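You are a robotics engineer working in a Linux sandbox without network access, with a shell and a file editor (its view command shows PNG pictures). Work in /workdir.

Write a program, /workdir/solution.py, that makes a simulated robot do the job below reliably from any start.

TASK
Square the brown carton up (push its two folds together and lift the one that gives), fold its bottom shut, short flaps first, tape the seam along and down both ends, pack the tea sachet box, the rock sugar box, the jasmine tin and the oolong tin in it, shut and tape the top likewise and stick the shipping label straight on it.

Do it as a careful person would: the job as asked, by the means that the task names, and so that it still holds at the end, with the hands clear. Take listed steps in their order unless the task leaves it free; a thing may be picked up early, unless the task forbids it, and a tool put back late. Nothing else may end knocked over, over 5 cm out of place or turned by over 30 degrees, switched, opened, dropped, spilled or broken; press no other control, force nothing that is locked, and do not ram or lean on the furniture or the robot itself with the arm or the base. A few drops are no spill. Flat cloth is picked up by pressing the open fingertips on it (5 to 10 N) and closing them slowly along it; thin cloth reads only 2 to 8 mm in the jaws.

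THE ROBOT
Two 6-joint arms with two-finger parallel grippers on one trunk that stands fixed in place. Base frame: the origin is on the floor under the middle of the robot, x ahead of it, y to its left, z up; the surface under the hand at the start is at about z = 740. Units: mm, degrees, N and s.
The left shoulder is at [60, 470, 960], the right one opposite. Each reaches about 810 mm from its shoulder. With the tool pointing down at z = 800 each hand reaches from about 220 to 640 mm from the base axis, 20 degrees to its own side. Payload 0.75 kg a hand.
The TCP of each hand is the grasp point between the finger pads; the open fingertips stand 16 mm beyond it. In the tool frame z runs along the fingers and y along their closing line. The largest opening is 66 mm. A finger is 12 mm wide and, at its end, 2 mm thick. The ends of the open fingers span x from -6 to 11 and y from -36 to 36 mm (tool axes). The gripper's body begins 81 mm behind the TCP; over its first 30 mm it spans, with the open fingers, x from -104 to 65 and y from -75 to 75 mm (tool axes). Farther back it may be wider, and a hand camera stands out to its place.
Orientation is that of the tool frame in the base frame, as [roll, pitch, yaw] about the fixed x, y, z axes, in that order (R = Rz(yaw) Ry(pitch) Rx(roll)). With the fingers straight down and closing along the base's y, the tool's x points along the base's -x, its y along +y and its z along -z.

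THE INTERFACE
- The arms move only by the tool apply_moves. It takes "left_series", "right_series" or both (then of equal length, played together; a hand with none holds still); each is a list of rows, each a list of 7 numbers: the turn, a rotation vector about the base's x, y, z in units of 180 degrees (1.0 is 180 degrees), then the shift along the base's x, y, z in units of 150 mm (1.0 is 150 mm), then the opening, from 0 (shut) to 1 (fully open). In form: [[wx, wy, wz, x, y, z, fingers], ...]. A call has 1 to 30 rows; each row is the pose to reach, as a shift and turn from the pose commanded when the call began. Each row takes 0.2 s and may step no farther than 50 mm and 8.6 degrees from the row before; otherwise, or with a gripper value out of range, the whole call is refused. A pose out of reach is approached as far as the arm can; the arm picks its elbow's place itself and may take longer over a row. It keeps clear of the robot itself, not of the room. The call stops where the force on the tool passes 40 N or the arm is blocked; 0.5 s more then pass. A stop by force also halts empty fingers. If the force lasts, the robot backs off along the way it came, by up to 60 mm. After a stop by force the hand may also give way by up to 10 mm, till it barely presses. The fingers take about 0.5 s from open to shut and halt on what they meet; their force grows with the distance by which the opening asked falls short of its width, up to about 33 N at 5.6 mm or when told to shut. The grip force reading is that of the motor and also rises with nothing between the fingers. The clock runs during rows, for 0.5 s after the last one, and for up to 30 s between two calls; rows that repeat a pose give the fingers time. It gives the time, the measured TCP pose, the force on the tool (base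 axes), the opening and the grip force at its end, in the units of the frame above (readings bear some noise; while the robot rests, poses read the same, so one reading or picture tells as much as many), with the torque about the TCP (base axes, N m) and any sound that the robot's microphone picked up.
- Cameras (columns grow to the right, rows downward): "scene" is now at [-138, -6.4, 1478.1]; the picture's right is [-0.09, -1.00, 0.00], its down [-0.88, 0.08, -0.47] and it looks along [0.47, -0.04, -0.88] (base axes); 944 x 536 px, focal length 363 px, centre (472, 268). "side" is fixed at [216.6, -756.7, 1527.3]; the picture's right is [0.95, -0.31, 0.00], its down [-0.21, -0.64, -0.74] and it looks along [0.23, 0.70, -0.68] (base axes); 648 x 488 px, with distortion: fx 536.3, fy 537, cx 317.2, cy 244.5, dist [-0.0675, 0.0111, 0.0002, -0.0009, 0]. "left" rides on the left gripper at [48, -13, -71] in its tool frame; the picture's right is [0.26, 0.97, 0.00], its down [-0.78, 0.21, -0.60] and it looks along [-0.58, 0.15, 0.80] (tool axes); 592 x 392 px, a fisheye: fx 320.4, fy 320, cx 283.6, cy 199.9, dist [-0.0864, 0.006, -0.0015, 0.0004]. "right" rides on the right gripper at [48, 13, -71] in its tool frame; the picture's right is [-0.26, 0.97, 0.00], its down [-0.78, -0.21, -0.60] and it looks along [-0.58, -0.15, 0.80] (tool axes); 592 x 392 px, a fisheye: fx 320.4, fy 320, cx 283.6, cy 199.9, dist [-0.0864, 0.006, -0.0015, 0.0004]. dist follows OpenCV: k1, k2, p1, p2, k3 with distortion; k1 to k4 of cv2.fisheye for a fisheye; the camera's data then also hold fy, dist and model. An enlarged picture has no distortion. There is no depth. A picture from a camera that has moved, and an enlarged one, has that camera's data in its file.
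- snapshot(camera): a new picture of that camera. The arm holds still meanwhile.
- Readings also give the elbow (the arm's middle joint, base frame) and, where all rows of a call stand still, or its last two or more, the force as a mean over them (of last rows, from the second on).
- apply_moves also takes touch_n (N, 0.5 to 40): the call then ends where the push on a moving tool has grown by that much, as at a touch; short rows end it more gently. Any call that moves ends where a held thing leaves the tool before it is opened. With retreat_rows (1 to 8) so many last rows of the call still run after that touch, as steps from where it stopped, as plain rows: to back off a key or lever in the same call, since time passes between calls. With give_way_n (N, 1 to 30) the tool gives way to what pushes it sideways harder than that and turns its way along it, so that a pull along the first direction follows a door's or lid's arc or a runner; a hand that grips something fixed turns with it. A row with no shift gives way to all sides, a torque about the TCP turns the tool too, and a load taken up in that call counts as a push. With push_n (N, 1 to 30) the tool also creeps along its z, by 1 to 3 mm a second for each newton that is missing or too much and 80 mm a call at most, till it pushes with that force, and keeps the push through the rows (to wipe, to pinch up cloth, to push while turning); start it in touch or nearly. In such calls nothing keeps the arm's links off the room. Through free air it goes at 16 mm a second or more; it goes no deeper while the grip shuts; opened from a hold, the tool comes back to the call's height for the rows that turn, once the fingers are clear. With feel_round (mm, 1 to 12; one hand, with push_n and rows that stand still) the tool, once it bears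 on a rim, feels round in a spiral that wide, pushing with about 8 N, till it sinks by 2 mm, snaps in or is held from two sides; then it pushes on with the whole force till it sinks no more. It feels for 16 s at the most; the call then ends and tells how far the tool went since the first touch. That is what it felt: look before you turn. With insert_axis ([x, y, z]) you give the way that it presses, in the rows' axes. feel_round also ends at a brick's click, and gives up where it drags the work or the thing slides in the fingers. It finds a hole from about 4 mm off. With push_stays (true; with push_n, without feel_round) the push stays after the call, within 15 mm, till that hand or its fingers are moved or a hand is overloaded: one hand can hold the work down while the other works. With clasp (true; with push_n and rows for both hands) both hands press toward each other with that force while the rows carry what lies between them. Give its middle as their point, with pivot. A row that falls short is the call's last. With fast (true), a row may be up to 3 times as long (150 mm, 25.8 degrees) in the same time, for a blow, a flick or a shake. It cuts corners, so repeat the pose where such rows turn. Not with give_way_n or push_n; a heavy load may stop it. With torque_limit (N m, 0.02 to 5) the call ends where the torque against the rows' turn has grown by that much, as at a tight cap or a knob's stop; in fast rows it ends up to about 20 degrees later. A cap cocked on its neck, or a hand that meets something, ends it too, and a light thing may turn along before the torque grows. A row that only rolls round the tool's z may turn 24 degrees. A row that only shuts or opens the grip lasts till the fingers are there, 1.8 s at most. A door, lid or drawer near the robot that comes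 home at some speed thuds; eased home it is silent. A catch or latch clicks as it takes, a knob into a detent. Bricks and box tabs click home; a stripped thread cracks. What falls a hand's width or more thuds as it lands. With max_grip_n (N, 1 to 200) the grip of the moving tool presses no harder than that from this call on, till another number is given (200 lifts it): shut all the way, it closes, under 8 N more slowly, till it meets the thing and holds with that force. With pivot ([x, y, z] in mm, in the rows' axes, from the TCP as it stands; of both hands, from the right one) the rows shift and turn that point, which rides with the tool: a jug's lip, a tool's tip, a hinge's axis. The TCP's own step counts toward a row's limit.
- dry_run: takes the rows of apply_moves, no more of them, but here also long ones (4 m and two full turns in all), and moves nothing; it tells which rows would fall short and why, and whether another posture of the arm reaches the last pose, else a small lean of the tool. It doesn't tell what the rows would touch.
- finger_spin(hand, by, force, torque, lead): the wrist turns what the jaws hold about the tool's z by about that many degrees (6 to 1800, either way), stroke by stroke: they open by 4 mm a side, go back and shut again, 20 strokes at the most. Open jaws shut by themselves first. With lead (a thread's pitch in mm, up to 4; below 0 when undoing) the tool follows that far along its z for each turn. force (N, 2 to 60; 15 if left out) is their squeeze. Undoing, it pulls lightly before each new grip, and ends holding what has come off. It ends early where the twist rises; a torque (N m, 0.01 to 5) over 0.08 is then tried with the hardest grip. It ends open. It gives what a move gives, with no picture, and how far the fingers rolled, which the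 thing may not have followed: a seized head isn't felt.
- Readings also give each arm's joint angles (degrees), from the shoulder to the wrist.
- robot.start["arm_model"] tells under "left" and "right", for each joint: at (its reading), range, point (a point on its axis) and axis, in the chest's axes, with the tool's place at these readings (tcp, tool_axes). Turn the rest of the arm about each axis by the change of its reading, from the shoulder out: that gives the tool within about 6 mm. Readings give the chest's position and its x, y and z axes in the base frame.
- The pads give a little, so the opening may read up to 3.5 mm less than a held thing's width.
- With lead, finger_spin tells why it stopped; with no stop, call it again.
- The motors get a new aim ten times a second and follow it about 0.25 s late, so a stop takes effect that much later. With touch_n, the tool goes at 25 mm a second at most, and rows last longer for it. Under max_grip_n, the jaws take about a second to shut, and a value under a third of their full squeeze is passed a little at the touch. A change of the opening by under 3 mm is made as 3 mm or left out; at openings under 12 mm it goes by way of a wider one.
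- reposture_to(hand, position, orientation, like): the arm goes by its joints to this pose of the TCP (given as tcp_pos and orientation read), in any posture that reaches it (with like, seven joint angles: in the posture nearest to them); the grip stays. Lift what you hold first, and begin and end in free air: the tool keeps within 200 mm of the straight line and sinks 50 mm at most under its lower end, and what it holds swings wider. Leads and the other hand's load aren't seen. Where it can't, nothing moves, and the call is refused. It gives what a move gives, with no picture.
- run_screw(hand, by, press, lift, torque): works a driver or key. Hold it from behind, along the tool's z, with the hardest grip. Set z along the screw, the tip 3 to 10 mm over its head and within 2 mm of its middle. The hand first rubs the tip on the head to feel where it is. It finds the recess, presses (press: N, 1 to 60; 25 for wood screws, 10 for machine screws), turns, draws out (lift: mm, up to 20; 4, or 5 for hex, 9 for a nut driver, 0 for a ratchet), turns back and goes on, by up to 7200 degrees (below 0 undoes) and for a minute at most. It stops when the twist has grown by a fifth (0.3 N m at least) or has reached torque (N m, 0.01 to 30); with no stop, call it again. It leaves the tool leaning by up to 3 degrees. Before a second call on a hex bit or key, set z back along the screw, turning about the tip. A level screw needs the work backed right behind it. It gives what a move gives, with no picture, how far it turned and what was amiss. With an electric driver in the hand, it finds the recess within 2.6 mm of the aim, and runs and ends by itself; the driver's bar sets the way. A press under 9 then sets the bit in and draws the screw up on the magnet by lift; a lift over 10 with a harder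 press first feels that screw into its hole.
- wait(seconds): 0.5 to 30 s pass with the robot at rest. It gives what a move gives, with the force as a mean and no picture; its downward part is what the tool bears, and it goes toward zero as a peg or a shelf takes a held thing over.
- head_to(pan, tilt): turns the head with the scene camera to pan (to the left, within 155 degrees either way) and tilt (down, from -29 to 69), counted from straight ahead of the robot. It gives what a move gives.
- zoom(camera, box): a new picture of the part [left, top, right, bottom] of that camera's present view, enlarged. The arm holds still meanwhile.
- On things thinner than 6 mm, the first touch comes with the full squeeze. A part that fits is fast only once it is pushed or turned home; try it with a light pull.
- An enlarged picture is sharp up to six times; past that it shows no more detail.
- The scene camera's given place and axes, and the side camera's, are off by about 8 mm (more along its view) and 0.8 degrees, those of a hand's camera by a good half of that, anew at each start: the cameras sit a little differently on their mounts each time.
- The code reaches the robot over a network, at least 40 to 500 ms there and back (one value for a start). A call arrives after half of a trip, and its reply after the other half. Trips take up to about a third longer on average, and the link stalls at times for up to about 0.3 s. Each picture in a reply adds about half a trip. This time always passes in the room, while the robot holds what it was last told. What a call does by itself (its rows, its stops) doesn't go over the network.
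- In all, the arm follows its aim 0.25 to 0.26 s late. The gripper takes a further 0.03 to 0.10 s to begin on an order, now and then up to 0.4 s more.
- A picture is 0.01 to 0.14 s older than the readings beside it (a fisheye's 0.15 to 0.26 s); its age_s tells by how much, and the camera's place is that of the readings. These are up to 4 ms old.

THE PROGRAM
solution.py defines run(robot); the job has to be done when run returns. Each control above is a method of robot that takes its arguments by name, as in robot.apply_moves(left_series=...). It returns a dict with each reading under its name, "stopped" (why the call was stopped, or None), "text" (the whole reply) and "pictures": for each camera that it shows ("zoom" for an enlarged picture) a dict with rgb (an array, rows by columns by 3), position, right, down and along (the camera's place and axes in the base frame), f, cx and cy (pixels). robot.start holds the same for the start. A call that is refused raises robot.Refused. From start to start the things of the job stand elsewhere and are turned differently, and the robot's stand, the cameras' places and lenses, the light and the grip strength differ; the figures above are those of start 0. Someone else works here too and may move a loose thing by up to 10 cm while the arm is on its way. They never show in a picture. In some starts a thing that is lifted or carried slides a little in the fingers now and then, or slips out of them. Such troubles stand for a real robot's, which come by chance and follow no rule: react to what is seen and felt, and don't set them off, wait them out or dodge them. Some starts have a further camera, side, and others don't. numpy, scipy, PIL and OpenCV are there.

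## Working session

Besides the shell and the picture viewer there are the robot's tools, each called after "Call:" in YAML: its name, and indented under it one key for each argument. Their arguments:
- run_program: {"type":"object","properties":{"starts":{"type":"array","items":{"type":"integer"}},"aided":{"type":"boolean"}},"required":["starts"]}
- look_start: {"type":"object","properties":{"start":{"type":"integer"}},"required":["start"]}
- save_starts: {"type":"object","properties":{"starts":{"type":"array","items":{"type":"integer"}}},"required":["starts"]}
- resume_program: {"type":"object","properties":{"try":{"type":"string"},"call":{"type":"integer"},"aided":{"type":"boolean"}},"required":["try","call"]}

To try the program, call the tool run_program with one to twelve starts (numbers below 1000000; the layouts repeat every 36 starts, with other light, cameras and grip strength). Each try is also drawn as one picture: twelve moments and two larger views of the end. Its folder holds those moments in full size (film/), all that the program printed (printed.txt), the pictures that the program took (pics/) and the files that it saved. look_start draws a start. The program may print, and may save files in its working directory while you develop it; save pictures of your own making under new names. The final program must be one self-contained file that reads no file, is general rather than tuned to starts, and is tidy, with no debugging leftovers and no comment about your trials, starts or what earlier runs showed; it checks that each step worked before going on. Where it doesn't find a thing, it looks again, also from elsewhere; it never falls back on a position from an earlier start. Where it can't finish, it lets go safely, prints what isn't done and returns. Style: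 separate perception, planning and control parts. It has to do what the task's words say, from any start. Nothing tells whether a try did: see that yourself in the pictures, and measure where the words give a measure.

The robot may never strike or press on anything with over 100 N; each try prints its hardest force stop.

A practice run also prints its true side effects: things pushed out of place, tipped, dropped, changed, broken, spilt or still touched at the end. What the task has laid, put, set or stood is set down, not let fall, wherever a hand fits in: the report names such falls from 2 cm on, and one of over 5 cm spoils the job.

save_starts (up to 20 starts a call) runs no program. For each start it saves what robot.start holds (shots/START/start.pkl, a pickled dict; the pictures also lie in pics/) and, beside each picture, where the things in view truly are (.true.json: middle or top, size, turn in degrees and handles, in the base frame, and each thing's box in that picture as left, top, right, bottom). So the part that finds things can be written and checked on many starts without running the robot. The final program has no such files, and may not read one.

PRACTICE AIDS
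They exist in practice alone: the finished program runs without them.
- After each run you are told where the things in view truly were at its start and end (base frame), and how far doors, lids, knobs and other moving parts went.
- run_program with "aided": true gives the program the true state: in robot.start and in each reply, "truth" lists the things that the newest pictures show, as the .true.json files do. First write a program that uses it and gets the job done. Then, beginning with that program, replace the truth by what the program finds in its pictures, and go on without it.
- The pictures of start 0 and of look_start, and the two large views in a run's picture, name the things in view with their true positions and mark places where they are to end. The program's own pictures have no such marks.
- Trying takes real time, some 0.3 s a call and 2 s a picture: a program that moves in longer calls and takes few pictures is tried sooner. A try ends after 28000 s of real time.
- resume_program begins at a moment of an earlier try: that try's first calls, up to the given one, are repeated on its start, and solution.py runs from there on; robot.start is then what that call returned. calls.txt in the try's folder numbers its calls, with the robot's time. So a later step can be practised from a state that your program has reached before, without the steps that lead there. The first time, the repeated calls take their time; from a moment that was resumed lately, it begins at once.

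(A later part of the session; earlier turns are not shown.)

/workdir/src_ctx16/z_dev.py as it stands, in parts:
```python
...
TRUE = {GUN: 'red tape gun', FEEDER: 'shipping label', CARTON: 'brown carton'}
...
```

```bash
cd /workdir; cat src/z_dev.py | sed -n 1,174p | grep -n "roll" ; for s in 14 20 26; do echo == $s; head -14 runs/100_start$s/roll.txt | cut -c1-170; done; grep -n "GUN_ROLLER\|GUN_NOSE" src/d_shapes.py; grep -n -A22 "def find_gun_in_hand" src/e_seek.py
```

```text
20:                if l.strip() and not 'joints allow' in l and not l.startswith(('heard: rip' * ('roll' not in VERB) or 'time_s', 'time_s', 'left_', 'right_', 'chest', 'head pan', 'stopped in', 'truth', 'stops so far')) and name in ('apply_moves', 'wait'): print('   !! [%d]' % s.n, l[:200]) if l != 'heard: rip' else print('~', end='')
55:    if tag in ('roll', 'swing_gun'):
57:        return print('  [%d] %s at%s miss%s ff%.0f F%s w%.1f %s' % (SPY.n, tag[:4], iv(b._replace(skew=0).local(k.at(k.goal.point))), iv(A @ k.miss(k.goal.point)), np.linalg.norm(k.goal.force), iv(A @ k.force), k.opening, roller_truth()))
68:    if mine and mine[0] in ('roll', 'swing_gun') and 'roll' not in VERB:
69:        o = sys.stdout; sys.stdout = open('roll.txt', 'a'); print(' '.join(self.sounds[-2:]), len(self.sounds), end=''); rep(self, mine[0]); sys.stdout.close(); sys.stdout = o
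85:def roller_truth():
92:    if g: o = 'true roller err%s turn%s' % (iv(k.R.T @ (g.at(*GUN_ROLLER) - k.at(held.at(*GUN_ROLLER)))), iv(k.R.T @ turn_of(g.R @ (k.R @ held.R).T)))
136:    JOB.roller = None
== 14
 0  [547] roll at(-123,-0,-55) miss(-3,0,3) ff6 F(-9,4,-7) w22.0 TRUE (-125,4,-61) g148 ax -0,1
 0  [548] roll at(-120,0,-48) miss(-4,0,5) ff6 F(-9,5,-8) w22.4 TRUE (-126,5,-62) g145 ax -1,0
 0  [549] roll at(-114,-0,-35) miss(-7,1,4) ff6 F(-8,4,-8) w23.4 TRUE (-125,2,-59) g141 ax 0,-0
 0  [550] roll at(-112,0,-31) miss(-4,-0,-0) ff6 F(-8,4,-8) w23.8 TRUE (-126,3,-60) g140 ax 0,0
 0  [551] roll at(-108,-1,-20) miss(-5,1,1) ff6 F(-7,4,-8) w24.3 TRUE (-126,3,-57) g137 ax 0,0
rip 1  [552] roll at(-106,0,19) miss(-4,0,2) ff6 F(-5,-1,-9) w24.7 TRUE (-125,6,-21) g136 ax -1,-0
rip 1  [553] swin at(-151,1,-45) miss(1,-1,-3) ff0 F(3,-4,-2) w24.7 TRUE (-169,9,-86) g137 ax -2,1
snap 1  [558] roll at(-111,-0,-54) miss(-14,1,2) ff8 F(-6,4,-6) w24.5 TRUE (-125,14,-82) g141 ax -2,2
snap 1  [559] roll at(-110,-0,-54) miss(-5,1,2) ff8 F(-9,4,-7) w24.5 TRUE (-127,13,-84) g139 ax -3,2
snap 1  [560] roll at(-107,0,-48) miss(-5,0,5) ff8 F(-8,5,-8) w25.3 TRUE (-126,14,-82) g138 ax -4,1
snap 1  [561] roll at(-101,-0,-35) miss(-7,1,4) ff8 F(-10,5,-8) w26.4 TRUE (-126,13,-79) g134 ax -4,1
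snap 1  [562] roll at(-101,-1,-34) miss(-6,1,3) ff8 F(-8,4,-8) w26.2 TRUE (-127,13,-79) g133 ax -4,1
snap 1  [563] roll at(-101,-2,-33) miss(-7,2,2) ff8 F(-7,1,-8) w26.2 TRUE (-126,13,-77) g134 ax -4,1
snap 1  [564] roll at(-101,-1,-20) miss(-6,1,1) ff8 F(-6,1,-8) w26.2 TRUE (-125,12,-65) g134 ax -3,1
== 20
 0  [408] roll at(-122,-2,-53) miss(-4,2,1) ff7 F(-9,4,-6) w21.8 TRUE (-125,2,-61) g148 ax -0,-0
 0  [409] roll at(-120,-1,-49) miss(-3,1,6) ff7 F(-9,4,-7) w22.1 TRUE (-125,2,-61) g146 ax -0,-0
 0  [410] roll at(-115,-0,-35) miss(-6,1,4) ff7 F(-7,4,-6) w22.9 TRUE (-125,3,-59) g142 ax -0,-1
 0  [411] roll at(-114,1,-32) miss(-3,-0,1) ff7 F(-9,3,-8) w23.1 TRUE (-126,5,-59) g141 ax -1,-1
 0  [412] roll at(-110,-2,-20) miss(-5,2,1) ff7 F(-8,1,-7) w23.8 TRUE (-125,4,-53) g139 ax -1,-1
rip 1  [413] roll at(-107,0,15) miss(-4,0,3) ff7 F(-4,1,-8) w24.2 TRUE (-125,5,-22) g137 ax -1,-1
rip 1  [414] swin at(-150,1,-47) miss(0,-1,-1) ff0 F(3,-4,-2) w24.2 TRUE (-167,7,-86) g138 ax -2,-0
 0  [420] roll at(-113,1,-56) miss(-13,-0,4) ff8 F(-6,4,-6) w24.2 TRUE (-126,14,-87) g141 ax -2,2
 0  [421] roll at(-112,0,-57) miss(-5,0,5) ff8 F(-11,4,-6) w24.2 TRUE (-125,12,-87) g140 ax -2,3
 0  [422] roll at(-109,-0,-53) miss(-4,1,1) ff8 F(-11,4,-7) w24.8 TRUE (-125,12,-87) g138 ax -2,3
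 0  [423] roll at(-107,-1,-48) miss(-4,2,5) ff8 F(-11,4,-7) w25.2 TRUE (-126,11,-88) g136 ax -2,2
 0  [424] roll at(-103,-1,-36) miss(-5,1,5) ff8 F(-9,4,-8) w25.9 TRUE (-124,13,-80) g135 ax -3,1
 0  [425] roll at(-102,-2,-34) miss(-6,2,3) ff8 F(-7,2,-7) w26.0 TRUE (-126,12,-82) g133 ax -3,1
 0  [426] roll at(-101,-2,-20) miss(-6,2,1) ff8 F(-6,-0,-8) w26.1 TRUE (-126,11,-68) g134 ax -2,1
== 26
 0  [336] roll at(-122,-1,-51) miss(-3,1,-1) ff6 F(-9,3,-7) w21.8 TRUE (-124,4,-60) g148 ax 0,1
 0  [337] roll at(-121,-2,-47) miss(-3,2,4) ff6 F(-8,4,-7) w22.1 TRUE (-124,5,-61) g146 ax 0,1
 0  [338] roll at(-116,-2,-36) miss(-5,2,5) ff6 F(-6,2,-8) w22.8 TRUE (-124,6,-60) g143 ax -0,-0
 0  [339] roll at(-114,-2,-33) miss(-3,2,2) ff6 F(-6,1,-6) w23.1 TRUE (-125,4,-61) g141 ax 1,-0
 0  [340] roll at(-110,-3,-23) miss(-6,3,4) ff6 F(-6,-0,-8) w23.8 TRUE (-124,5,-60) g138 ax -0,-1
 0  [341] roll at(-108,-0,-20) miss(-3,1,1) ff6 F(-6,-1,-8) w24.1 TRUE (-124,6,-58) g137 ax -0,-1
rip 1  [342] roll at(-105,3,21) miss(-4,-3,0) ff6 F(-6,-1,-8) w24.5 TRUE (-125,11,-22) g135 ax -0,-1
rip 1  [343] swin at(-154,7,-38) miss(4,-7,-10) ff0 F(1,-3,2) w23.5 TRUE (-163,13,-66) g142 ax -1,1
 0  [350] roll at(-122,-1,-56) miss(-3,2,4) ff8 F(-9,3,-6) w22.1 TRUE (-125,3,-65) g148 ax 2,3
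 0  [351] roll at(-119,-2,-46) miss(-5,2,3) ff8 F(-9,3,-8) w22.8 TRUE (-124,3,-64) g144 ax 1,2
 0  [352] roll at(-114,-1,-34) miss(-6,1,3) ff8 F(-7,3,-8) w23.8 TRUE (-125,3,-63) g141 ax 2,1
 0  [353] roll at(-110,-0,-22) miss(-6,1,3) ff8 F(-8,2,-8) w24.5 TRUE (-124,6,-57) g139 ax 1,0
rip 1  [354] roll at(-107,-1,15) miss(-5,1,3) ff8 F(-6,-1,-9) w25.2 TRUE (-124,8,-25) g136 ax -0,-0
rip 1  [355] roll at(-104,0,21) miss(-4,0,2) ff8 F(-7,1,-8) w25.5 TRUE (-124,8,-22) g135 ax -0,-0
15:GUN_ROLLER, GUN_NOSE = vec(141.5, -50.5, 0), vec(141.5, -50.5, -GUN_HEIGHT)
134:def find_gun_in_hand(pictures, tool, guess, screens):
135-    """The gun's pose in the axes of the tool that holds it."""
136-    def held(values):
137-        turn = turned_by(values[3:])
138-        return Pose(turn @ guess.p + values[:3], turn @ guess.R)
139-
140-    found = max((fit(lambda values: placed(tool.place(held(values)), GUN_PARTS), (0, 0, 0, 0, swing, 0),
141-                     (8, 1, 8, 4, 9, 2), pictures, (24, 16, 10, 6, 4, 3), screens) for swing in (0, -12, 12)), key=merit)
142-    return held(found.values) if sound(found, 200) else None
143-
144-
145-def find_label(pictures, guess, loose):
146-    """The label near its guessed pose; loose is how uncertain its sag is."""
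147-    def shape(values):
148-        x, y, turn, sag = values
149-        end, swing = guess.p - guess.R[:, 0] * LABEL_HALF[0], rot(Z, turn) @ rot(guess.R[:, 1], sag)
150-        return [guess._replace(p=end + vec(x, y, 0) + swing @ (guess.p - end), R=swing @ guess.R)]
151-
152-    found = best_fit(shape, [(0, 0, turn, 0) for turn in (0, -15, 15)], (15, 15, 15, loose), pictures, 24)
153-    return shape(found.values)[0] if sound(found, 120) else None
154-
155-
156-def tape_shown(picture, box, end):
```

```bash
cd /workdir; for f in runs/100_start*/roll.txt runs/099_start{2,21,31,13}/roll.txt; do echo == $f; python3 - $f <<'E'
import sys,re
L=[l.rstrip() for l in open(sys.argv[1])]
last=-99;k=0
for l in L:
    m=re.search(r'\[(\d+)\] (\w+) at\((-?\d+),(-?\d+),(-?\d+)\)',l)
    if not m: continue
    n=int(m[1])
    if n-last>30: k=0
    last=n
    if k<6 and m[2]=='roll' and int(m[3])<-95 and int(m[5])<10 and k in(0,1,3,4): print(re.sub(r' miss\S+| ax .*','',l)[:110])
    k+=1
E
done 2>&1 | head -120
```

```text
== runs/100_start14/roll.txt
 0  [547] roll at(-123,-0,-55) ff6 F(-9,4,-7) w22.0 TRUE (-125,4,-61) g148
 0  [548] roll at(-120,0,-48) ff6 F(-9,5,-8) w22.4 TRUE (-126,5,-62) g145
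 0  [550] roll at(-112,0,-31) ff6 F(-8,4,-8) w23.8 TRUE (-126,3,-60) g140
 0  [551] roll at(-108,-1,-20) ff6 F(-7,4,-8) w24.3 TRUE (-126,3,-57) g137
 0  [666] roll at(-122,0,-51) ff7 F(-10,4,-7) w21.9 TRUE (-125,-3,-53) g149
 0  [667] roll at(-120,-0,-47) ff7 F(-9,2,-7) w22.0 TRUE (-126,-2,-54) g147
rip 1  [669] roll at(-112,-1,-21) ff7 F(-7,5,-8) w23.4 TRUE (-126,-0,-47) g141
snap rip 3  [1103] roll at(-122,1,-51) ff6 F(-9,4,-5) w21.9 TRUE (-133,-4,-55) g149
snap rip 3  [1104] roll at(-120,-1,-48) ff6 F(-9,4,-8) w22.0 TRUE (-133,-4,-58) g147
snap rip 3  [1106] roll at(-112,-1,-32) ff6 F(-10,3,-7) w23.4 TRUE (-133,-4,-57) g141
snap rip 3  [1107] roll at(-107,-0,-22) ff6 F(-8,4,-9) w24.1 TRUE (-133,-3,-56) g138
== runs/100_start18/roll.txt
 0  [412] roll at(-119,1,-53) ff6 F(-7,4,-7) w19.8 TRUE (-126,-3,-62) g149
 0  [413] roll at(-118,0,-53) ff6 F(-11,3,-7) w19.8 TRUE (-127,-3,-62) g149
 0  [415] roll at(-117,1,-44) ff6 F(-10,4,-8) w19.8 TRUE (-126,-1,-53) g148
rip 1  [416] roll at(-117,1,-33) ff6 F(-11,5,-9) w19.8 TRUE (-126,-1,-42) g148
 0  [505] roll at(-116,1,-53) ff6 F(-6,4,-7) w20.2 TRUE (-125,2,-58) g150
 0  [506] roll at(-115,-0,-52) ff6 F(-9,4,-8) w20.2 TRUE (-126,0,-60) g149
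rip 1  [508] roll at(-114,-0,-33) ff6 F(-10,3,-8) w20.5 TRUE (-125,0,-42) g148
rip rip 2  [509] roll at(-113,-0,-22) ff6 F(-9,2,-8) w20.5 TRUE (-126,2,-34) g147
 0  [590] roll at(-117,1,-56) ff6 F(-6,5,-7) w19.8 TRUE (-125,9,-64) g150
 0  [591] roll at(-116,0,-55) ff6 F(-9,3,-8) w19.8 TRUE (-126,7,-66) g148
rip 1  [593] roll at(-115,-0,-35) ff6 F(-10,3,-8) w19.8 TRUE (-125,5,-45) g148
rip rip 2  [594] roll at(-115,-1,-22) ff6 F(-10,2,-8) w19.8 TRUE (-125,7,-32) g148
 0  [675] roll at(-117,1,-57) ff6 F(-6,4,-7) w18.7 TRUE (-126,6,-66) g150
 0  [676] roll at(-116,1,-54) ff6 F(-9,3,-8) w18.7 TRUE (-125,5,-64) g149
rip 1  [678] roll at(-115,0,-32) ff6 F(-10,4,-8) w19.1 TRUE (-125,6,-42) g148
rip rip 2  [679] roll at(-115,1,-20) ff6 F(-9,3,-8) w19.1 TRUE (-126,5,-30) g148
== runs/100_start20/roll.txt
 0  [408] roll at(-122,-2,-53) ff7 F(-9,4,-6) w21.8 TRUE (-125,2,-61) g148
 0  [409] roll at(-120,-1,-49) ff7 F(-9,4,-7) w22.1 TRUE (-125,2,-61) g146
 0  [411] roll at(-114,1,-32) ff7 F(-9,3,-8) w23.1 TRUE (-126,5,-59) g141
 0  [412] roll at(-110,-2,-20) ff7 F(-8,1,-7) w23.8 TRUE (-125,4,-53) g139
 0  [526] roll at(-123,-0,-57) ff6 F(-9,4,-6) w22.0 TRUE (-125,5,-66) g148
 0  [527] roll at(-120,-1,-48) ff6 F(-8,3,-8) w22.4 TRUE (-124,6,-64) g146
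rip 1  [529] roll at(-114,1,-21) ff6 F(-8,4,-8) w23.3 TRUE (-125,7,-49) g141
== runs/100_start22/roll.txt
 0  [355] roll at(-123,0,-53) ff6 F(-9,4,-6) w20.5 TRUE (-126,2,-59) g150
 0  [356] roll at(-121,-2,-46) ff6 F(-9,3,-7) w21.0 TRUE (-126,2,-60) g147
rip 1  [358] roll at(-115,-0,-20) ff6 F(-7,3,-7) w21.8 TRUE (-125,7,-46) g143
rip rip 2  [359] roll at(-113,1,9) ff6 F(-5,0,-8) w22.1 TRUE (-125,9,-20) g142
snap rip 3  [807] roll at(-124,-0,-51) ff6 F(-10,2,1) w19.6 TRUE (-129,-2,-54) g149
snap rip 3  [808] roll at(-123,-2,-50) ff6 F(-12,3,-2) w19.7 TRUE (-128,-2,-55) g149
snap rip 3  [810] roll at(-121,-2,-49) ff6 F(-11,2,-6) w20.1 TRUE (-129,-2,-60) g146
snap rip 3  [811] roll at(-116,-4,-42) ff6 F(-9,2,-8) w21.1 TRUE (-128,-0,-62) g142
rip 1  [934] roll at(-125,3,-51) ff7 F(-12,2,0) w19.7 TRUE (-129,2,-53) g150
snap rip 3  [935] roll at(-123,-2,-50) ff7 F(-11,4,-4) w19.9 TRUE (-129,2,-56) g149
snap rip 3  [937] roll at(-121,-4,-50) ff7 F(-11,2,-6) w20.4 TRUE (-129,-0,-60) g146
snap rip 3  [938] roll at(-114,-3,-37) ff7 F(-9,1,-7) w21.9 TRUE (-129,-1,-60) g142
rip 1  [1033] roll at(-125,3,-48) ff6 F(-10,4,1) w19.8 TRUE (-129,-1,-51) g151
rip 1  [1034] roll at(-124,0,-47) ff6 F(-11,4,0) w19.7 TRUE (-128,-1,-50) g151
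snap rip 3  [1036] roll at(-120,-6,-42) ff6 F(-9,1,-8) w20.6 TRUE (-129,-3,-58) g145
snap rip 3  [1037] roll at(-116,-3,-36) ff6 F(-9,1,-8) w21.4 TRUE (-128,0,-58) g143
== runs/100_start23/roll.txt
 0  [361] roll at(-126,-0,-54) ff6 F(-8,4,-7) w21.7 TRUE (-127,-0,-57) g148
 0  [362] roll at(-125,-3,-50) ff6 F(-9,4,-7) w22.0 TRUE (-126,1,-54) g147
rip 1  [364] roll at(-120,-2,-34) ff6 F(-6,2,-8) w22.6 TRUE (-125,-0,-49) g144
rip 1  [365] roll at(-117,-1,-23) ff6 F(-6,0,-8) w23.2 TRUE (-126,0,-45) g141
rip 1  [919] roll at(-125,-0,-53) ff6 F(-10,3,-7) w21.7 TRUE (-129,-0,-55) g148
rip 1  [920] roll at(-123,-3,-48) ff6 F(-8,2,-9) w22.0 TRUE (-129,0,-56) g146
rip rip 4  [922] roll at(-118,1,-20) ff6 F(-8,2,-8) w22.9 TRUE (-128,1,-37) g143
rip rip 5  [923] roll at(-117,1,3) ff6 F(-8,3,-9) w22.9 TRUE (-129,2,-18) g141
== runs/100_start26/roll.txt
 0  [336] roll at(-122,-1,-51) ff6 F(-9,3,-7) w21.8 TRUE (-124,4,-60) g148
 0  [337] roll at(-121,-2,-47) ff6 F(-8,4,-7) w22.1 TRUE (-124,5,-61) g146
 0  [339] roll at(-114,-2,-33) ff6 F(-6,1,-6) w23.1 TRUE (-125,4,-61) g141
 0  [340] roll at(-110,-3,-23) ff6 F(-6,-0,-8) w23.8 TRUE (-124,5,-60) g138
 0  [442] roll at(-124,-0,-52) ff7 F(-8,3,-6) w21.8 TRUE (-125,1,-58) g148
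 0  [443] roll at(-122,-2,-48) ff7 F(-8,4,-8) w21.8 TRUE (-124,0,-59) g146
rip 1  [445] roll at(-117,-3,-22) ff7 F(-6,2,-7) w22.8 TRUE (-124,3,-44) g142
rip rip 2  [446] roll at(-115,1,5) ff7 F(-5,-1,-8) w23.5 TRUE (-124,7,-23) g141
== runs/100_start30/roll.txt
rip 1  [453] roll at(-123,-0,-54) ff6 F(-9,5,-7) w22.0 TRUE (-125,-0,-58) g137
rip 1  [454] roll at(-119,-2,-47) ff6 F(-7,3,-8) w22.4 TRUE (-126,-2,-59) g135
rip 1  [456] roll at(-112,-1,-23) ff6 F(-5,1,-8) w23.2 TRUE (-125,1,-43) g132
rip rip 2  [457] roll at(-110,1,7) ff6 F(-5,1,-8) w23.6 TRUE (-124,1,-16) g131
snap rip 3  [1017] roll at(-123,-1,-53) ff7 F(-5,4,-6) w22.0 TRUE (-124,-1,-57) g120
snap rip 3  [1018] roll at(-118,-2,-45) ff7 F(-5,3,-9) w22.4 TRUE (-124,-1,-54) g118
rip rip 6  [1020] roll at(-112,1,-20) ff7 F(-5,2,-8) w23.2 TRUE (-124,1,-34) g116
rip rip 7  [1021] roll at(-109,-1,-2) ff7 F(-4,0,-8) w23.2 TRUE (-124,-2,-17) g115
== runs/100_start35/roll.txt
 0  [395] roll at(-120,2,-58) ff6 F(-7,4,-7) w21.8 TRUE (-125,2,-63) g133
 0  [396] roll at(-117,1,-55) ff6 F(-8,5,-6) w22.1 TRUE (-125,2,-64) g131
 0  [398] roll at(-109,-0,-44) ff6 F(-7,4,-8) w22.9 TRUE (-125,2,-64) g127
 0  [399] roll at(-105,1,-32) ff6 F(-8,5,-7) w23.4 TRUE (-126,2,-56) g125
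rip 1  [844] roll at(-120,2,-51) ff6 F(-8,3,-6) w22.1 TRUE (-132,2,-61) g140
rip 1  [845] roll at(-117,1,-46) ff6 F(-8,4,-8) w22.4 TRUE (-131,3,-60) g138
rip 1  [847] roll at(-111,-1,-32) ff6 F(-9,4,-8) w23.1 TRUE (-132,4,-59) g134
rip 1  [848] roll at(-106,0,-22) ff6 F(-8,4,-8) w23.9 TRUE (-131,8,-53) g132
== runs/100_start4/roll.txt
 0  [372] roll at(-123,0,-53) ff6 F(-9,3,-6) w20.5 TRUE (-125,3,-58) g149
 0  [373] roll at(-122,-2,-51) ff6 F(-8,4,-8) w20.5 TRUE (-127,1,-58) g147
rip 1  [375] roll at(-121,-1,-34) ff6 F(-9,2,-8) w20.8 TRUE (-125,1,-42) g147
rip rip 2  [376] roll at(-121,-0,-21) ff6 F(-8,-0,-8) w20.8 TRUE (-126,3,-31) g146
== runs/099_start2/roll.txt
 0  [526] roll at(-124,-0,-55) ff6 F(-10,4,-7) w21.9 TRUE (-124,2,-55) g148
 0  [527] roll at(-122,-2,-50) ff6 F(-8,5,-6) w22.1 TRUE (-124,2,-57) g145
rip 1  [529] roll at(-117,0,-33) ff6 F(-8,4,-7) w22.7 TRUE (-124,1,-50) g142
rip 1  [530] roll at(-115,-0,-20) ff6 F(-8,4,-8) w23.2 TRUE (-124,1,-41) g141
rip 1  [979] roll at(-125,-0,-51) ff6 F(-11,4,-6) w21.9 TRUE (-129,-4,-52) g148
snap rip 5  [980] roll at(-124,-1,-48) ff6 F(-10,3,-7) w22.1 TRUE (-129,-6,-53) g146
snap rip 5  [982] roll at(-117,0,-31) ff6 F(-9,4,-8) w23.2 TRUE (-129,-5,-49) g142
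snap rip 5  [983] roll at(-114,-1,-22) ff6 F(-9,4,-8) w23.8 TRUE (-129,-5,-47) g139
== runs/099_start21/roll.txt
rip 1  [436] roll at(-126,2,-51) ff6 F(-10,5,-5) w21.8 TRUE (-124,6,-52) g148
rip 1  [437] roll at(-125,0,-49) ff6 F(-9,4,-8) w21.8 TRUE (-125,6,-53) g146
rip rip 2  [439] roll at(-123,-0,-21) ff6 F(-9,3,-8) w21.8 TRUE (-125,2,-28) g145
rip rip 2  [440] roll at(-123,-0,-12) ff6 F(-8,2,-8) w21.8 TRUE (-125,2,-19) g145
snap rip 3  [884] roll at(-126,2,-51) ff6 F(-9,4,-6) w21.8 TRUE (-128,3,-55) g148
snap rip 3  [885] roll at(-125,-0,-49) ff6 F(-9,4,-8) w21.8 TRUE (-128,2,-55) g146
rip rip 6  [887] roll at(-123,-0,-21) ff6 F(-9,4,-8) w21.8 TRUE (-128,1,-30) g145
rip rip 7  [888] roll at(-123,0,-11) ff6 F(-9,3,-7) w22.2 TRUE (-128,1,-20) g145
== runs/099_start31/roll.txt
rip 1  [355] roll at(-125,0,-51) ff6 F(-11,3,-6) w21.8 TRUE (-125,2,-53) g149
rip 1  [356] roll at(-125,-1,-49) ff6 F(-9,4,-8) w21.8 TRUE (-125,1,-52) g148
rip rip 2  [358] roll at(-123,-1,-22) ff6 F(-8,3,-7) w22.0 TRUE (-125,-4,-28) g146
rip rip 2  [359] roll at(-123,-2,-13) ff6 F(-6,0,-8) w22.0 TRUE (-125,-3,-21) g146
snap rip 3  [817] roll at(-124,0,-54) ff6 F(-9,3,-6) w22.0 TRUE (-128,0,-58) g139
snap rip 3  [818] roll at(-121,-2,-49) ff6 F(-9,3,-8) w22.1 TRUE (-128,1,-57) g138
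```

```bash
cd /workdir; for f in runs/100_start*/roll.txt runs/099_start*/roll.txt; do python3 - $f <<'E'
import sys,re
L=[l.rstrip() for l in open(sys.argv[1])]
R=[]
for l in L:
    m=re.search(r'^(.*?)(\d+)  \[(\d+)\] (\w+) at\((-?\d+),(-?\d+),(-?\d+)\).* w([\d.]+) TRUE \((-?\d+),(-?\d+),(-?\d+)\) g(\d+)',l)
    if m: R.append((m[1].split()[-1:] ,int(m[2]),int(m[3]),m[4],int(m[5]),int(m[7]),float(m[8]),int(m[9]),int(m[11]),int(m[12])))
for i,r in enumerate(R):
    if r[3]=='swin' and r[4]<-60 and r[5]>-10 and i+2<len(R) and R[i-1][3]=='roll':
        f=lambda r:'%s%d n(%d,%d) T(%d,%d)g%d'%(''.join(r[0])[:1],r[1],r[4],r[5],r[7],r[8],r[9])
        print(sys.argv[1][5:-9].replace('_start','/'),r[2],' | '.join(f(x) for x in R[i-1:i+3]))
E
done; ls runs/100_start14 | head -30; cat tmp/fl.py tmp/ck.py
```

```text
100/14 672 r2 n(-109,14) T(-126,-18)g139 | r2 n(-99,23) T(-106,18)g89 | r3 n(-98,10) T(-100,11)g92 | r3 n(-90,10) T(-92,11)g91
100/14 1111 r6 n(-103,26) T(-133,-15)g136 | r6 n(-98,17) T(-111,13)g89 | r7 n(-94,10) T(-102,11)g92 | r7 n(-88,9) T(-95,11)g91
100/18 420 r3 n(-116,4) T(-126,-6)g147 | r3 n(-98,22) T(-111,16)g90 | r4 n(-110,3) T(-124,-1)g87 | r4 n(-111,-9) T(-128,-13)g86
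100/18 682 r3 n(-114,7) T(-125,-3)g148 | r3 n(-101,21) T(-113,15)g91 | r3 n(-111,-2) T(-126,-5)g87 | r3 n(-109,-15) T(-126,-19)g87
100/20 532 r2 n(-112,11) T(-125,-22)g140 | r2 n(-99,21) T(-106,13)g89 | r2 n(-93,12) T(-94,11)g93 | r3 n(-96,11) T(-94,12)g93
100/22 361 r2 n(-113,9) T(-125,-20)g142 | r2 n(-100,21) T(-106,12)g90 | r3 n(-95,16) T(-95,12)g94 | r3 n(-88,15) T(-91,11)g92
100/22 823 r8 n(-96,40) T(-128,-12)g131 | r8 n(-109,2) T(-128,-8)g83 | r8 n(-110,-27) T(-128,-36)g82 | r9 n(-108,-37) T(-126,-45)g82
100/22 949 r6 n(-97,38) T(-128,-12)g132 | r6 n(-110,6) T(-126,-3)g83 | r6 n(-110,-18) T(-129,-27)g83 | r7 n(-107,-35) T(-126,-43)g83
100/22 1042 r7 n(-107,19) T(-129,-21)g137 | r7 n(-112,1) T(-127,-7)g85 | r7 n(-112,-23) T(-128,-30)g84 | r7 n(-106,-41) T(-129,-49)g83
100/23 368 r2 n(-115,5) T(-126,-20)g140 | r2 n(-98,17) T(-99,13)g90 | r3 n(-97,11) T(-94,12)g92 | r4 n(-87,11) T(-83,12)g92
100/23 925 r5 n(-117,3) T(-129,-18)g141 | r5 n(-97,19) T(-103,16)g90 | r6 n(-98,10) T(-101,10)g91 | r7 n(-87,9) T(-88,10)g91
100/26 448 r2 n(-115,5) T(-124,-23)g141 | r2 n(-99,24) T(-105,14)g89 | r3 n(-96,15) T(-102,11)g90 | r3 n(-89,15) T(-96,12)g89
100/30 459 r2 n(-110,7) T(-124,-16)g131 | r2 n(-99,20) T(-97,21)g89 | r3 n(-98,7) T(-95,11)g90 | r4 n(-87,7) T(-82,11)g90
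100/30 1022 r7 n(-109,-2) T(-124,-17)g115 | r7 n(-98,22) T(-94,22)g89 | r8 n(-100,7) T(-94,10)g89 | r9 n(-88,6) T(-79,11)g89
100/35 404 r2 n(-100,18) T(-126,-11)g124 | r2 n(-100,19) T(-108,13)g89 | r3 n(-94,10) T(-98,12)g92 | r3 n(-98,10) T(-99,12)g92
100/35 851 r4 n(-104,15) T(-131,-19)g131 | r4 n(-100,24) T(-112,17)g89 | r5 n(-96,10) T(-104,11)g92 | r5 n(-90,10) T(-98,11)g91
100/4 379 r3 n(-121,-1) T(-125,-9)g147 | r3 n(-98,21) T(-103,18)g90 | r4 n(-98,14) T(-102,12)g91 | r4 n(-88,14) T(-91,11)g91
099/13 459 r2 n(-111,-2) T(-126,-34)g139 | r2 n(-94,17) T(-100,15)g89 | r2 n(-87,11) T(-88,11)g93 | r2 n(-90,11) T(-85,12)g95
099/13 603 r2 n(-115,-8) T(-125,-33)g141 | r2 n(-92,19) T(-96,15)g90 | r3 n(-91,11) T(-90,11)g92 | r4 n(-85,10) T(-86,11)g91
099/13 1052 r4 n(-110,-1) T(-130,-28)g132 | r4 n(-94,18) T(-101,14)g90 | r5 n(-90,8) T(-94,11)g92 | r6 n(-87,8) T(-89,10)g91
099/18 423 r3 n(-119,-8) T(-125,-19)g148 | r3 n(-97,18) T(-107,12)g90 | r4 n(-98,15) T(-109,11)g89 | r4 n(-85,15) T(-96,11)g89
099/18 942 r5 n(-115,-5) T(-132,-18)g130 | r5 n(-94,23) T(-111,17)g90 | r6 n(-92,14) T(-108,10)g90 | r6 n(-86,14) T(-101,10)g91
099/2 533 r2 n(-113,-6) T(-123,-31)g139 | r2 n(-94,18) T(-96,17)g89 | r3 n(-92,8) T(-97,12)g89 | r3 n(-87,8) T(-90,11)g88
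099/2 986 r6 n(-112,-3) T(-129,-30)g138 | r6 n(-93,21) T(-95,20)g90 | r7 n(-92,6) T(-96,10)g90 | r7 n(-94,5) T(-96,10)g91
099/21 442 r2 n(-123,-12) T(-125,-19)g145 | r2 n(-95,23) T(-97,21)g89 | r3 n(-97,11) T(-95,12)g90 | r4 n(-85,11) T(-83,12)g90
099/21 890 r7 n(-123,-11) T(-128,-20)g145 | r7 n(-96,22) T(-99,21)g89 | r8 n(-96,10) T(-98,10)g90 | r9 n(-86,10) T(-87,10)g90
099/26 456 r2 n(-105,-1) T(-125,-34)g130 | r2 n(-93,25) T(-99,16)g89 | r3 n(-92,14) T(-97,12)g90 | r3 n(-87,14) T(-91,12)g89
099/26 939 r3 n(-96,8) T(-129,-20)g114 | r3 n(-93,23) T(-104,14)g89 | r5 n(-90,11) T(-99,10)g92 | r5 n(-94,11) T(-100,10)g92
099/26 1176 r3 n(-96,8) T(-130,-20)g114 | r3 n(-93,23) T(-105,15)g89 | r5 n(-90,11) T(-99,11)g91 | r5 n(-90,11) T(-99,10)g90
099/30 483 r2 n(-106,0) T(-125,-37)g134 | r2 n(-92,20) T(-91,21)g89 | r4 n(-90,7) T(-88,12)g89 | r4 n(-91,7) T(-89,12)g90
099/30 623 r2 n(-114,-6) T(-127,-30)g138 | r2 n(-92,21) T(-93,23)g89 | r3 n(-94,7) T(-94,12)g89 | r4 n(-87,7) T(-85,12)g89
099/31 361 r2 n(-123,-13) T(-125,-21)g146 | r2 n(-92,20) T(-95,20)g90 | r3 n(-94,13) T(-94,11)g91 | r4 n(-84,13) T(-81,12)g92
099/31 824 r6 n(-114,-3) T(-128,-22)g133 | r6 n(-92,21) T(-98,19)g89 | r7 n(-90,7) T(-84,10)g94 | r7 n(-92,6) T(-83,10)g95
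099/4 380 r2 n(-117,-8) T(-126,-29)g142 | r2 n(-93,22) T(-104,17)g88 | r3 n(-93,13) T(-96,11)g92 | r4 n(-85,13) T(-87,11)g91
calls.txt
ck1056.pkl
ck1177.pkl
ck1247.pkl
ck208.pkl
ck318.pkl
ck405.pkl
ck444.pkl
ck498.pkl
ck741.pkl
ck799.pkl
ck854.pkl
ck984.pkl
film
film.png
label1182.png
label1213.png
label1247.png
log.txt
moves.txt
packed983.png
pics
printed.txt
roll.txt
solution.py
sq.txt
tape1171_0.png
tape1171_1.png
tape1177_-1.png
tape735_0.png
exec(open('tmp/ck.py').read())
import re, json
def pic(J, run, start, n, cam='zoom', q=None):
    D = '/workdir/runs/%03d_start%d/' % (run, start)
    calls = [int(l.split()[0]) for l in open(D + 'calls.txt') if l.split()[3:4] == ['zoom']]
    b = sorted(glob.glob(D + 'pics/*_zoom.png'), key=lambda f: int(f.split('/')[-1].split('_')[0]))[calls.index(n)][:-4]
    d = json.load(open(b + '.json')); d['rgb'] = cv2.imread(b + '.png')[..., ::-1]
    return J.sight.picture(Shot(View(d), None, None))
if __name__ == '__main__':
  for start in (0, 4, 2, 21, 31, 13, 26, 30, 18):
    J = ck(99, start)[0]
    cks = sorted(int(f.split('ck')[-1][:-4]) for f in glob.glob('runs/099_start%d/ck*.pkl' % start))
    prev = None
    for l in open('runs/099_start%d/log.txt' % start):
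        m = re.match(r'\s+\[(\d+)\] see carton \(([-\d,]+)\) \S+ n1 (.*)', l)
        if not m: continue
        v = [float(x) for x in m.group(2).split(',')]
        if len(v) < 9: continue
        n = int(m.group(1)); box = Box(*v)
        if prev is not None and np.abs(box.flaps[2:] - prev.flaps[2:]).max() > 25 and 'BTF' not in m.group(3)[:40] + 'x' and not (box.flaps == 90).all():
            W = ck(99, start, min([c for c in cks if c >= n] or [cks[-1]]))[0].world
            p = [pic(J, 99, start, n)]; out = ''
            for side in (2, 3):
                A = np.arange(-98, 120, 7); e = np.array([flap_evidence(box._replace(**{box._fields[3 + side]: a}), side, p, W.blocks(CARTON)) for a in A])
                pk = [k for k in np.argsort(-e) if e[k] >= e[max(k - 2, 0):k + 3].max()][:3]
                out += ' | ' + ' '.join('%d:%.0f' % (A[k], e[k]) for k in pk)
            print(start, n, iv(box.flaps), int(box.rim), out, re.sub(r'err\S+ y\S+', '', m.group(3))[:30])
        prev = box
import sys, glob, pickle, time, numpy as np
for f in sorted(glob.glob('/workdir/src/[a-z]_*.py')): exec(compile(open(f).read(), f, 'exec'))
def ck(run, start, n=None):
    fs = sorted(glob.glob('/workdir/runs/%03d_start%d/ck*.pkl' % (run, start)), key=lambda f: int(f.split('ck')[-1][:-4]))
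    f = fs[0] if n is None else next(f for f in fs if f.endswith('ck%d.pkl' % n))
    return _Up(open(f, 'rb')).load()
```

```bash
cd /workdir; sed -n '/^class Sight/,$p' src/c_camera.py; grep -n "Shot =" src/*.py; sed -n 85,96p src/z_dev.py; grep -n "true roller" runs/100_start14/log.txt | head -8 | cut -c1-200; sed -n '553,558p' runs/100_start14/calls.txt | cut -c1-150; ls runs/100_start14/pics | sed -n '400,404p'
```

```text
src/c_camera.py:53:Shot = namedtuple('Shot', 'view hand q')
def roller_truth():
    g = true_gun()
    if g is None: return ''
    b = true_box(); l = np.linalg.solve(np.column_stack([b.along, b.across, Z]), g.at(*GUN_ROLLER) - b.at()); a = -g.R[:, 2]
    return 'TRUE %s g%.0f ax %.0f,%.0f' % (iv(l), atan2(-g.R[2, 0], -g.R[:, 0] @ b.along) % 360, wrap(heading(a) - heading(b.across)), np.degrees(np.arcsin(a[2])))
def _gauge(self, held):
    k = self.motion[RIGHT]; g = true_gun(); o = ''
    if g: o = 'true roller err%s turn%s' % (iv(k.R.T @ (g.at(*GUN_ROLLER) - k.at(held.at(*GUN_ROLLER)))), iv(k.R.T @ turn_of(g.R @ (k.R @ held.R).T)))
    print('  [%d] gauge p%s turn%s %s %s' % (SPY.n, iv(held.p - GUN_HELD.p), iv(turn_of(held.R @ GUN_HELD.R.T)), fitq(), o))
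wrapm(Job, 'gauge_gun', _gauge)
_tape_shown = tape_shown
def tape_shown(picture, box, end):
43:  [520] gauge p(-1,-1,0) turn(-2,-0,-0) 0.52/515 true roller err(1,0,2) turn(-2,-1,1)
47:  [543] gauge p(-2,-1,0) turn(-3,-2,0) 0.59/675 true roller err(-1,-1,1) turn(-2,-0,0)
48:  [556] gauge p(0,-3,-1) turn(-4,0,-3) 0.45/530 true roller err(-0,-31,15) turn(1,-4,-8)
50:  [571] gauge p(2,-5,0) turn(-4,-1,-5) 0.51/585 true roller err(-2,-32,16) turn(2,-4,-8)
53:  [596] gauge p(3,-5,0) turn(-4,-2,-7) 0.50/575 true roller err(-3,-30,17) turn(0,-5,-8)
56:  [640] gauge p(1,0,1) turn(-0,-2,1) 0.54/535 true roller err(0,-2,-1) turn(-4,-1,-0)
60:  [662] gauge p(1,-0,2) turn(-1,-4,0) 0.63/715 true roller err(-1,-3,-1) turn(-0,0,-0)
61:  [675] gauge p(7,0,5) turn(1,-10,1) 0.62/555 true roller err(-1,-6,6) turn(2,-1,-1)
553 1436.9 s apply_moves
554 1438.3 s wait
555 1438.5 s snapshot
556 1438.9 s zoom
557 1440.7 s apply_moves
558 1441.8 s apply_moves
685_right.png
686_zoom.json
686_zoom.png
696_right.json
696_right.png
```

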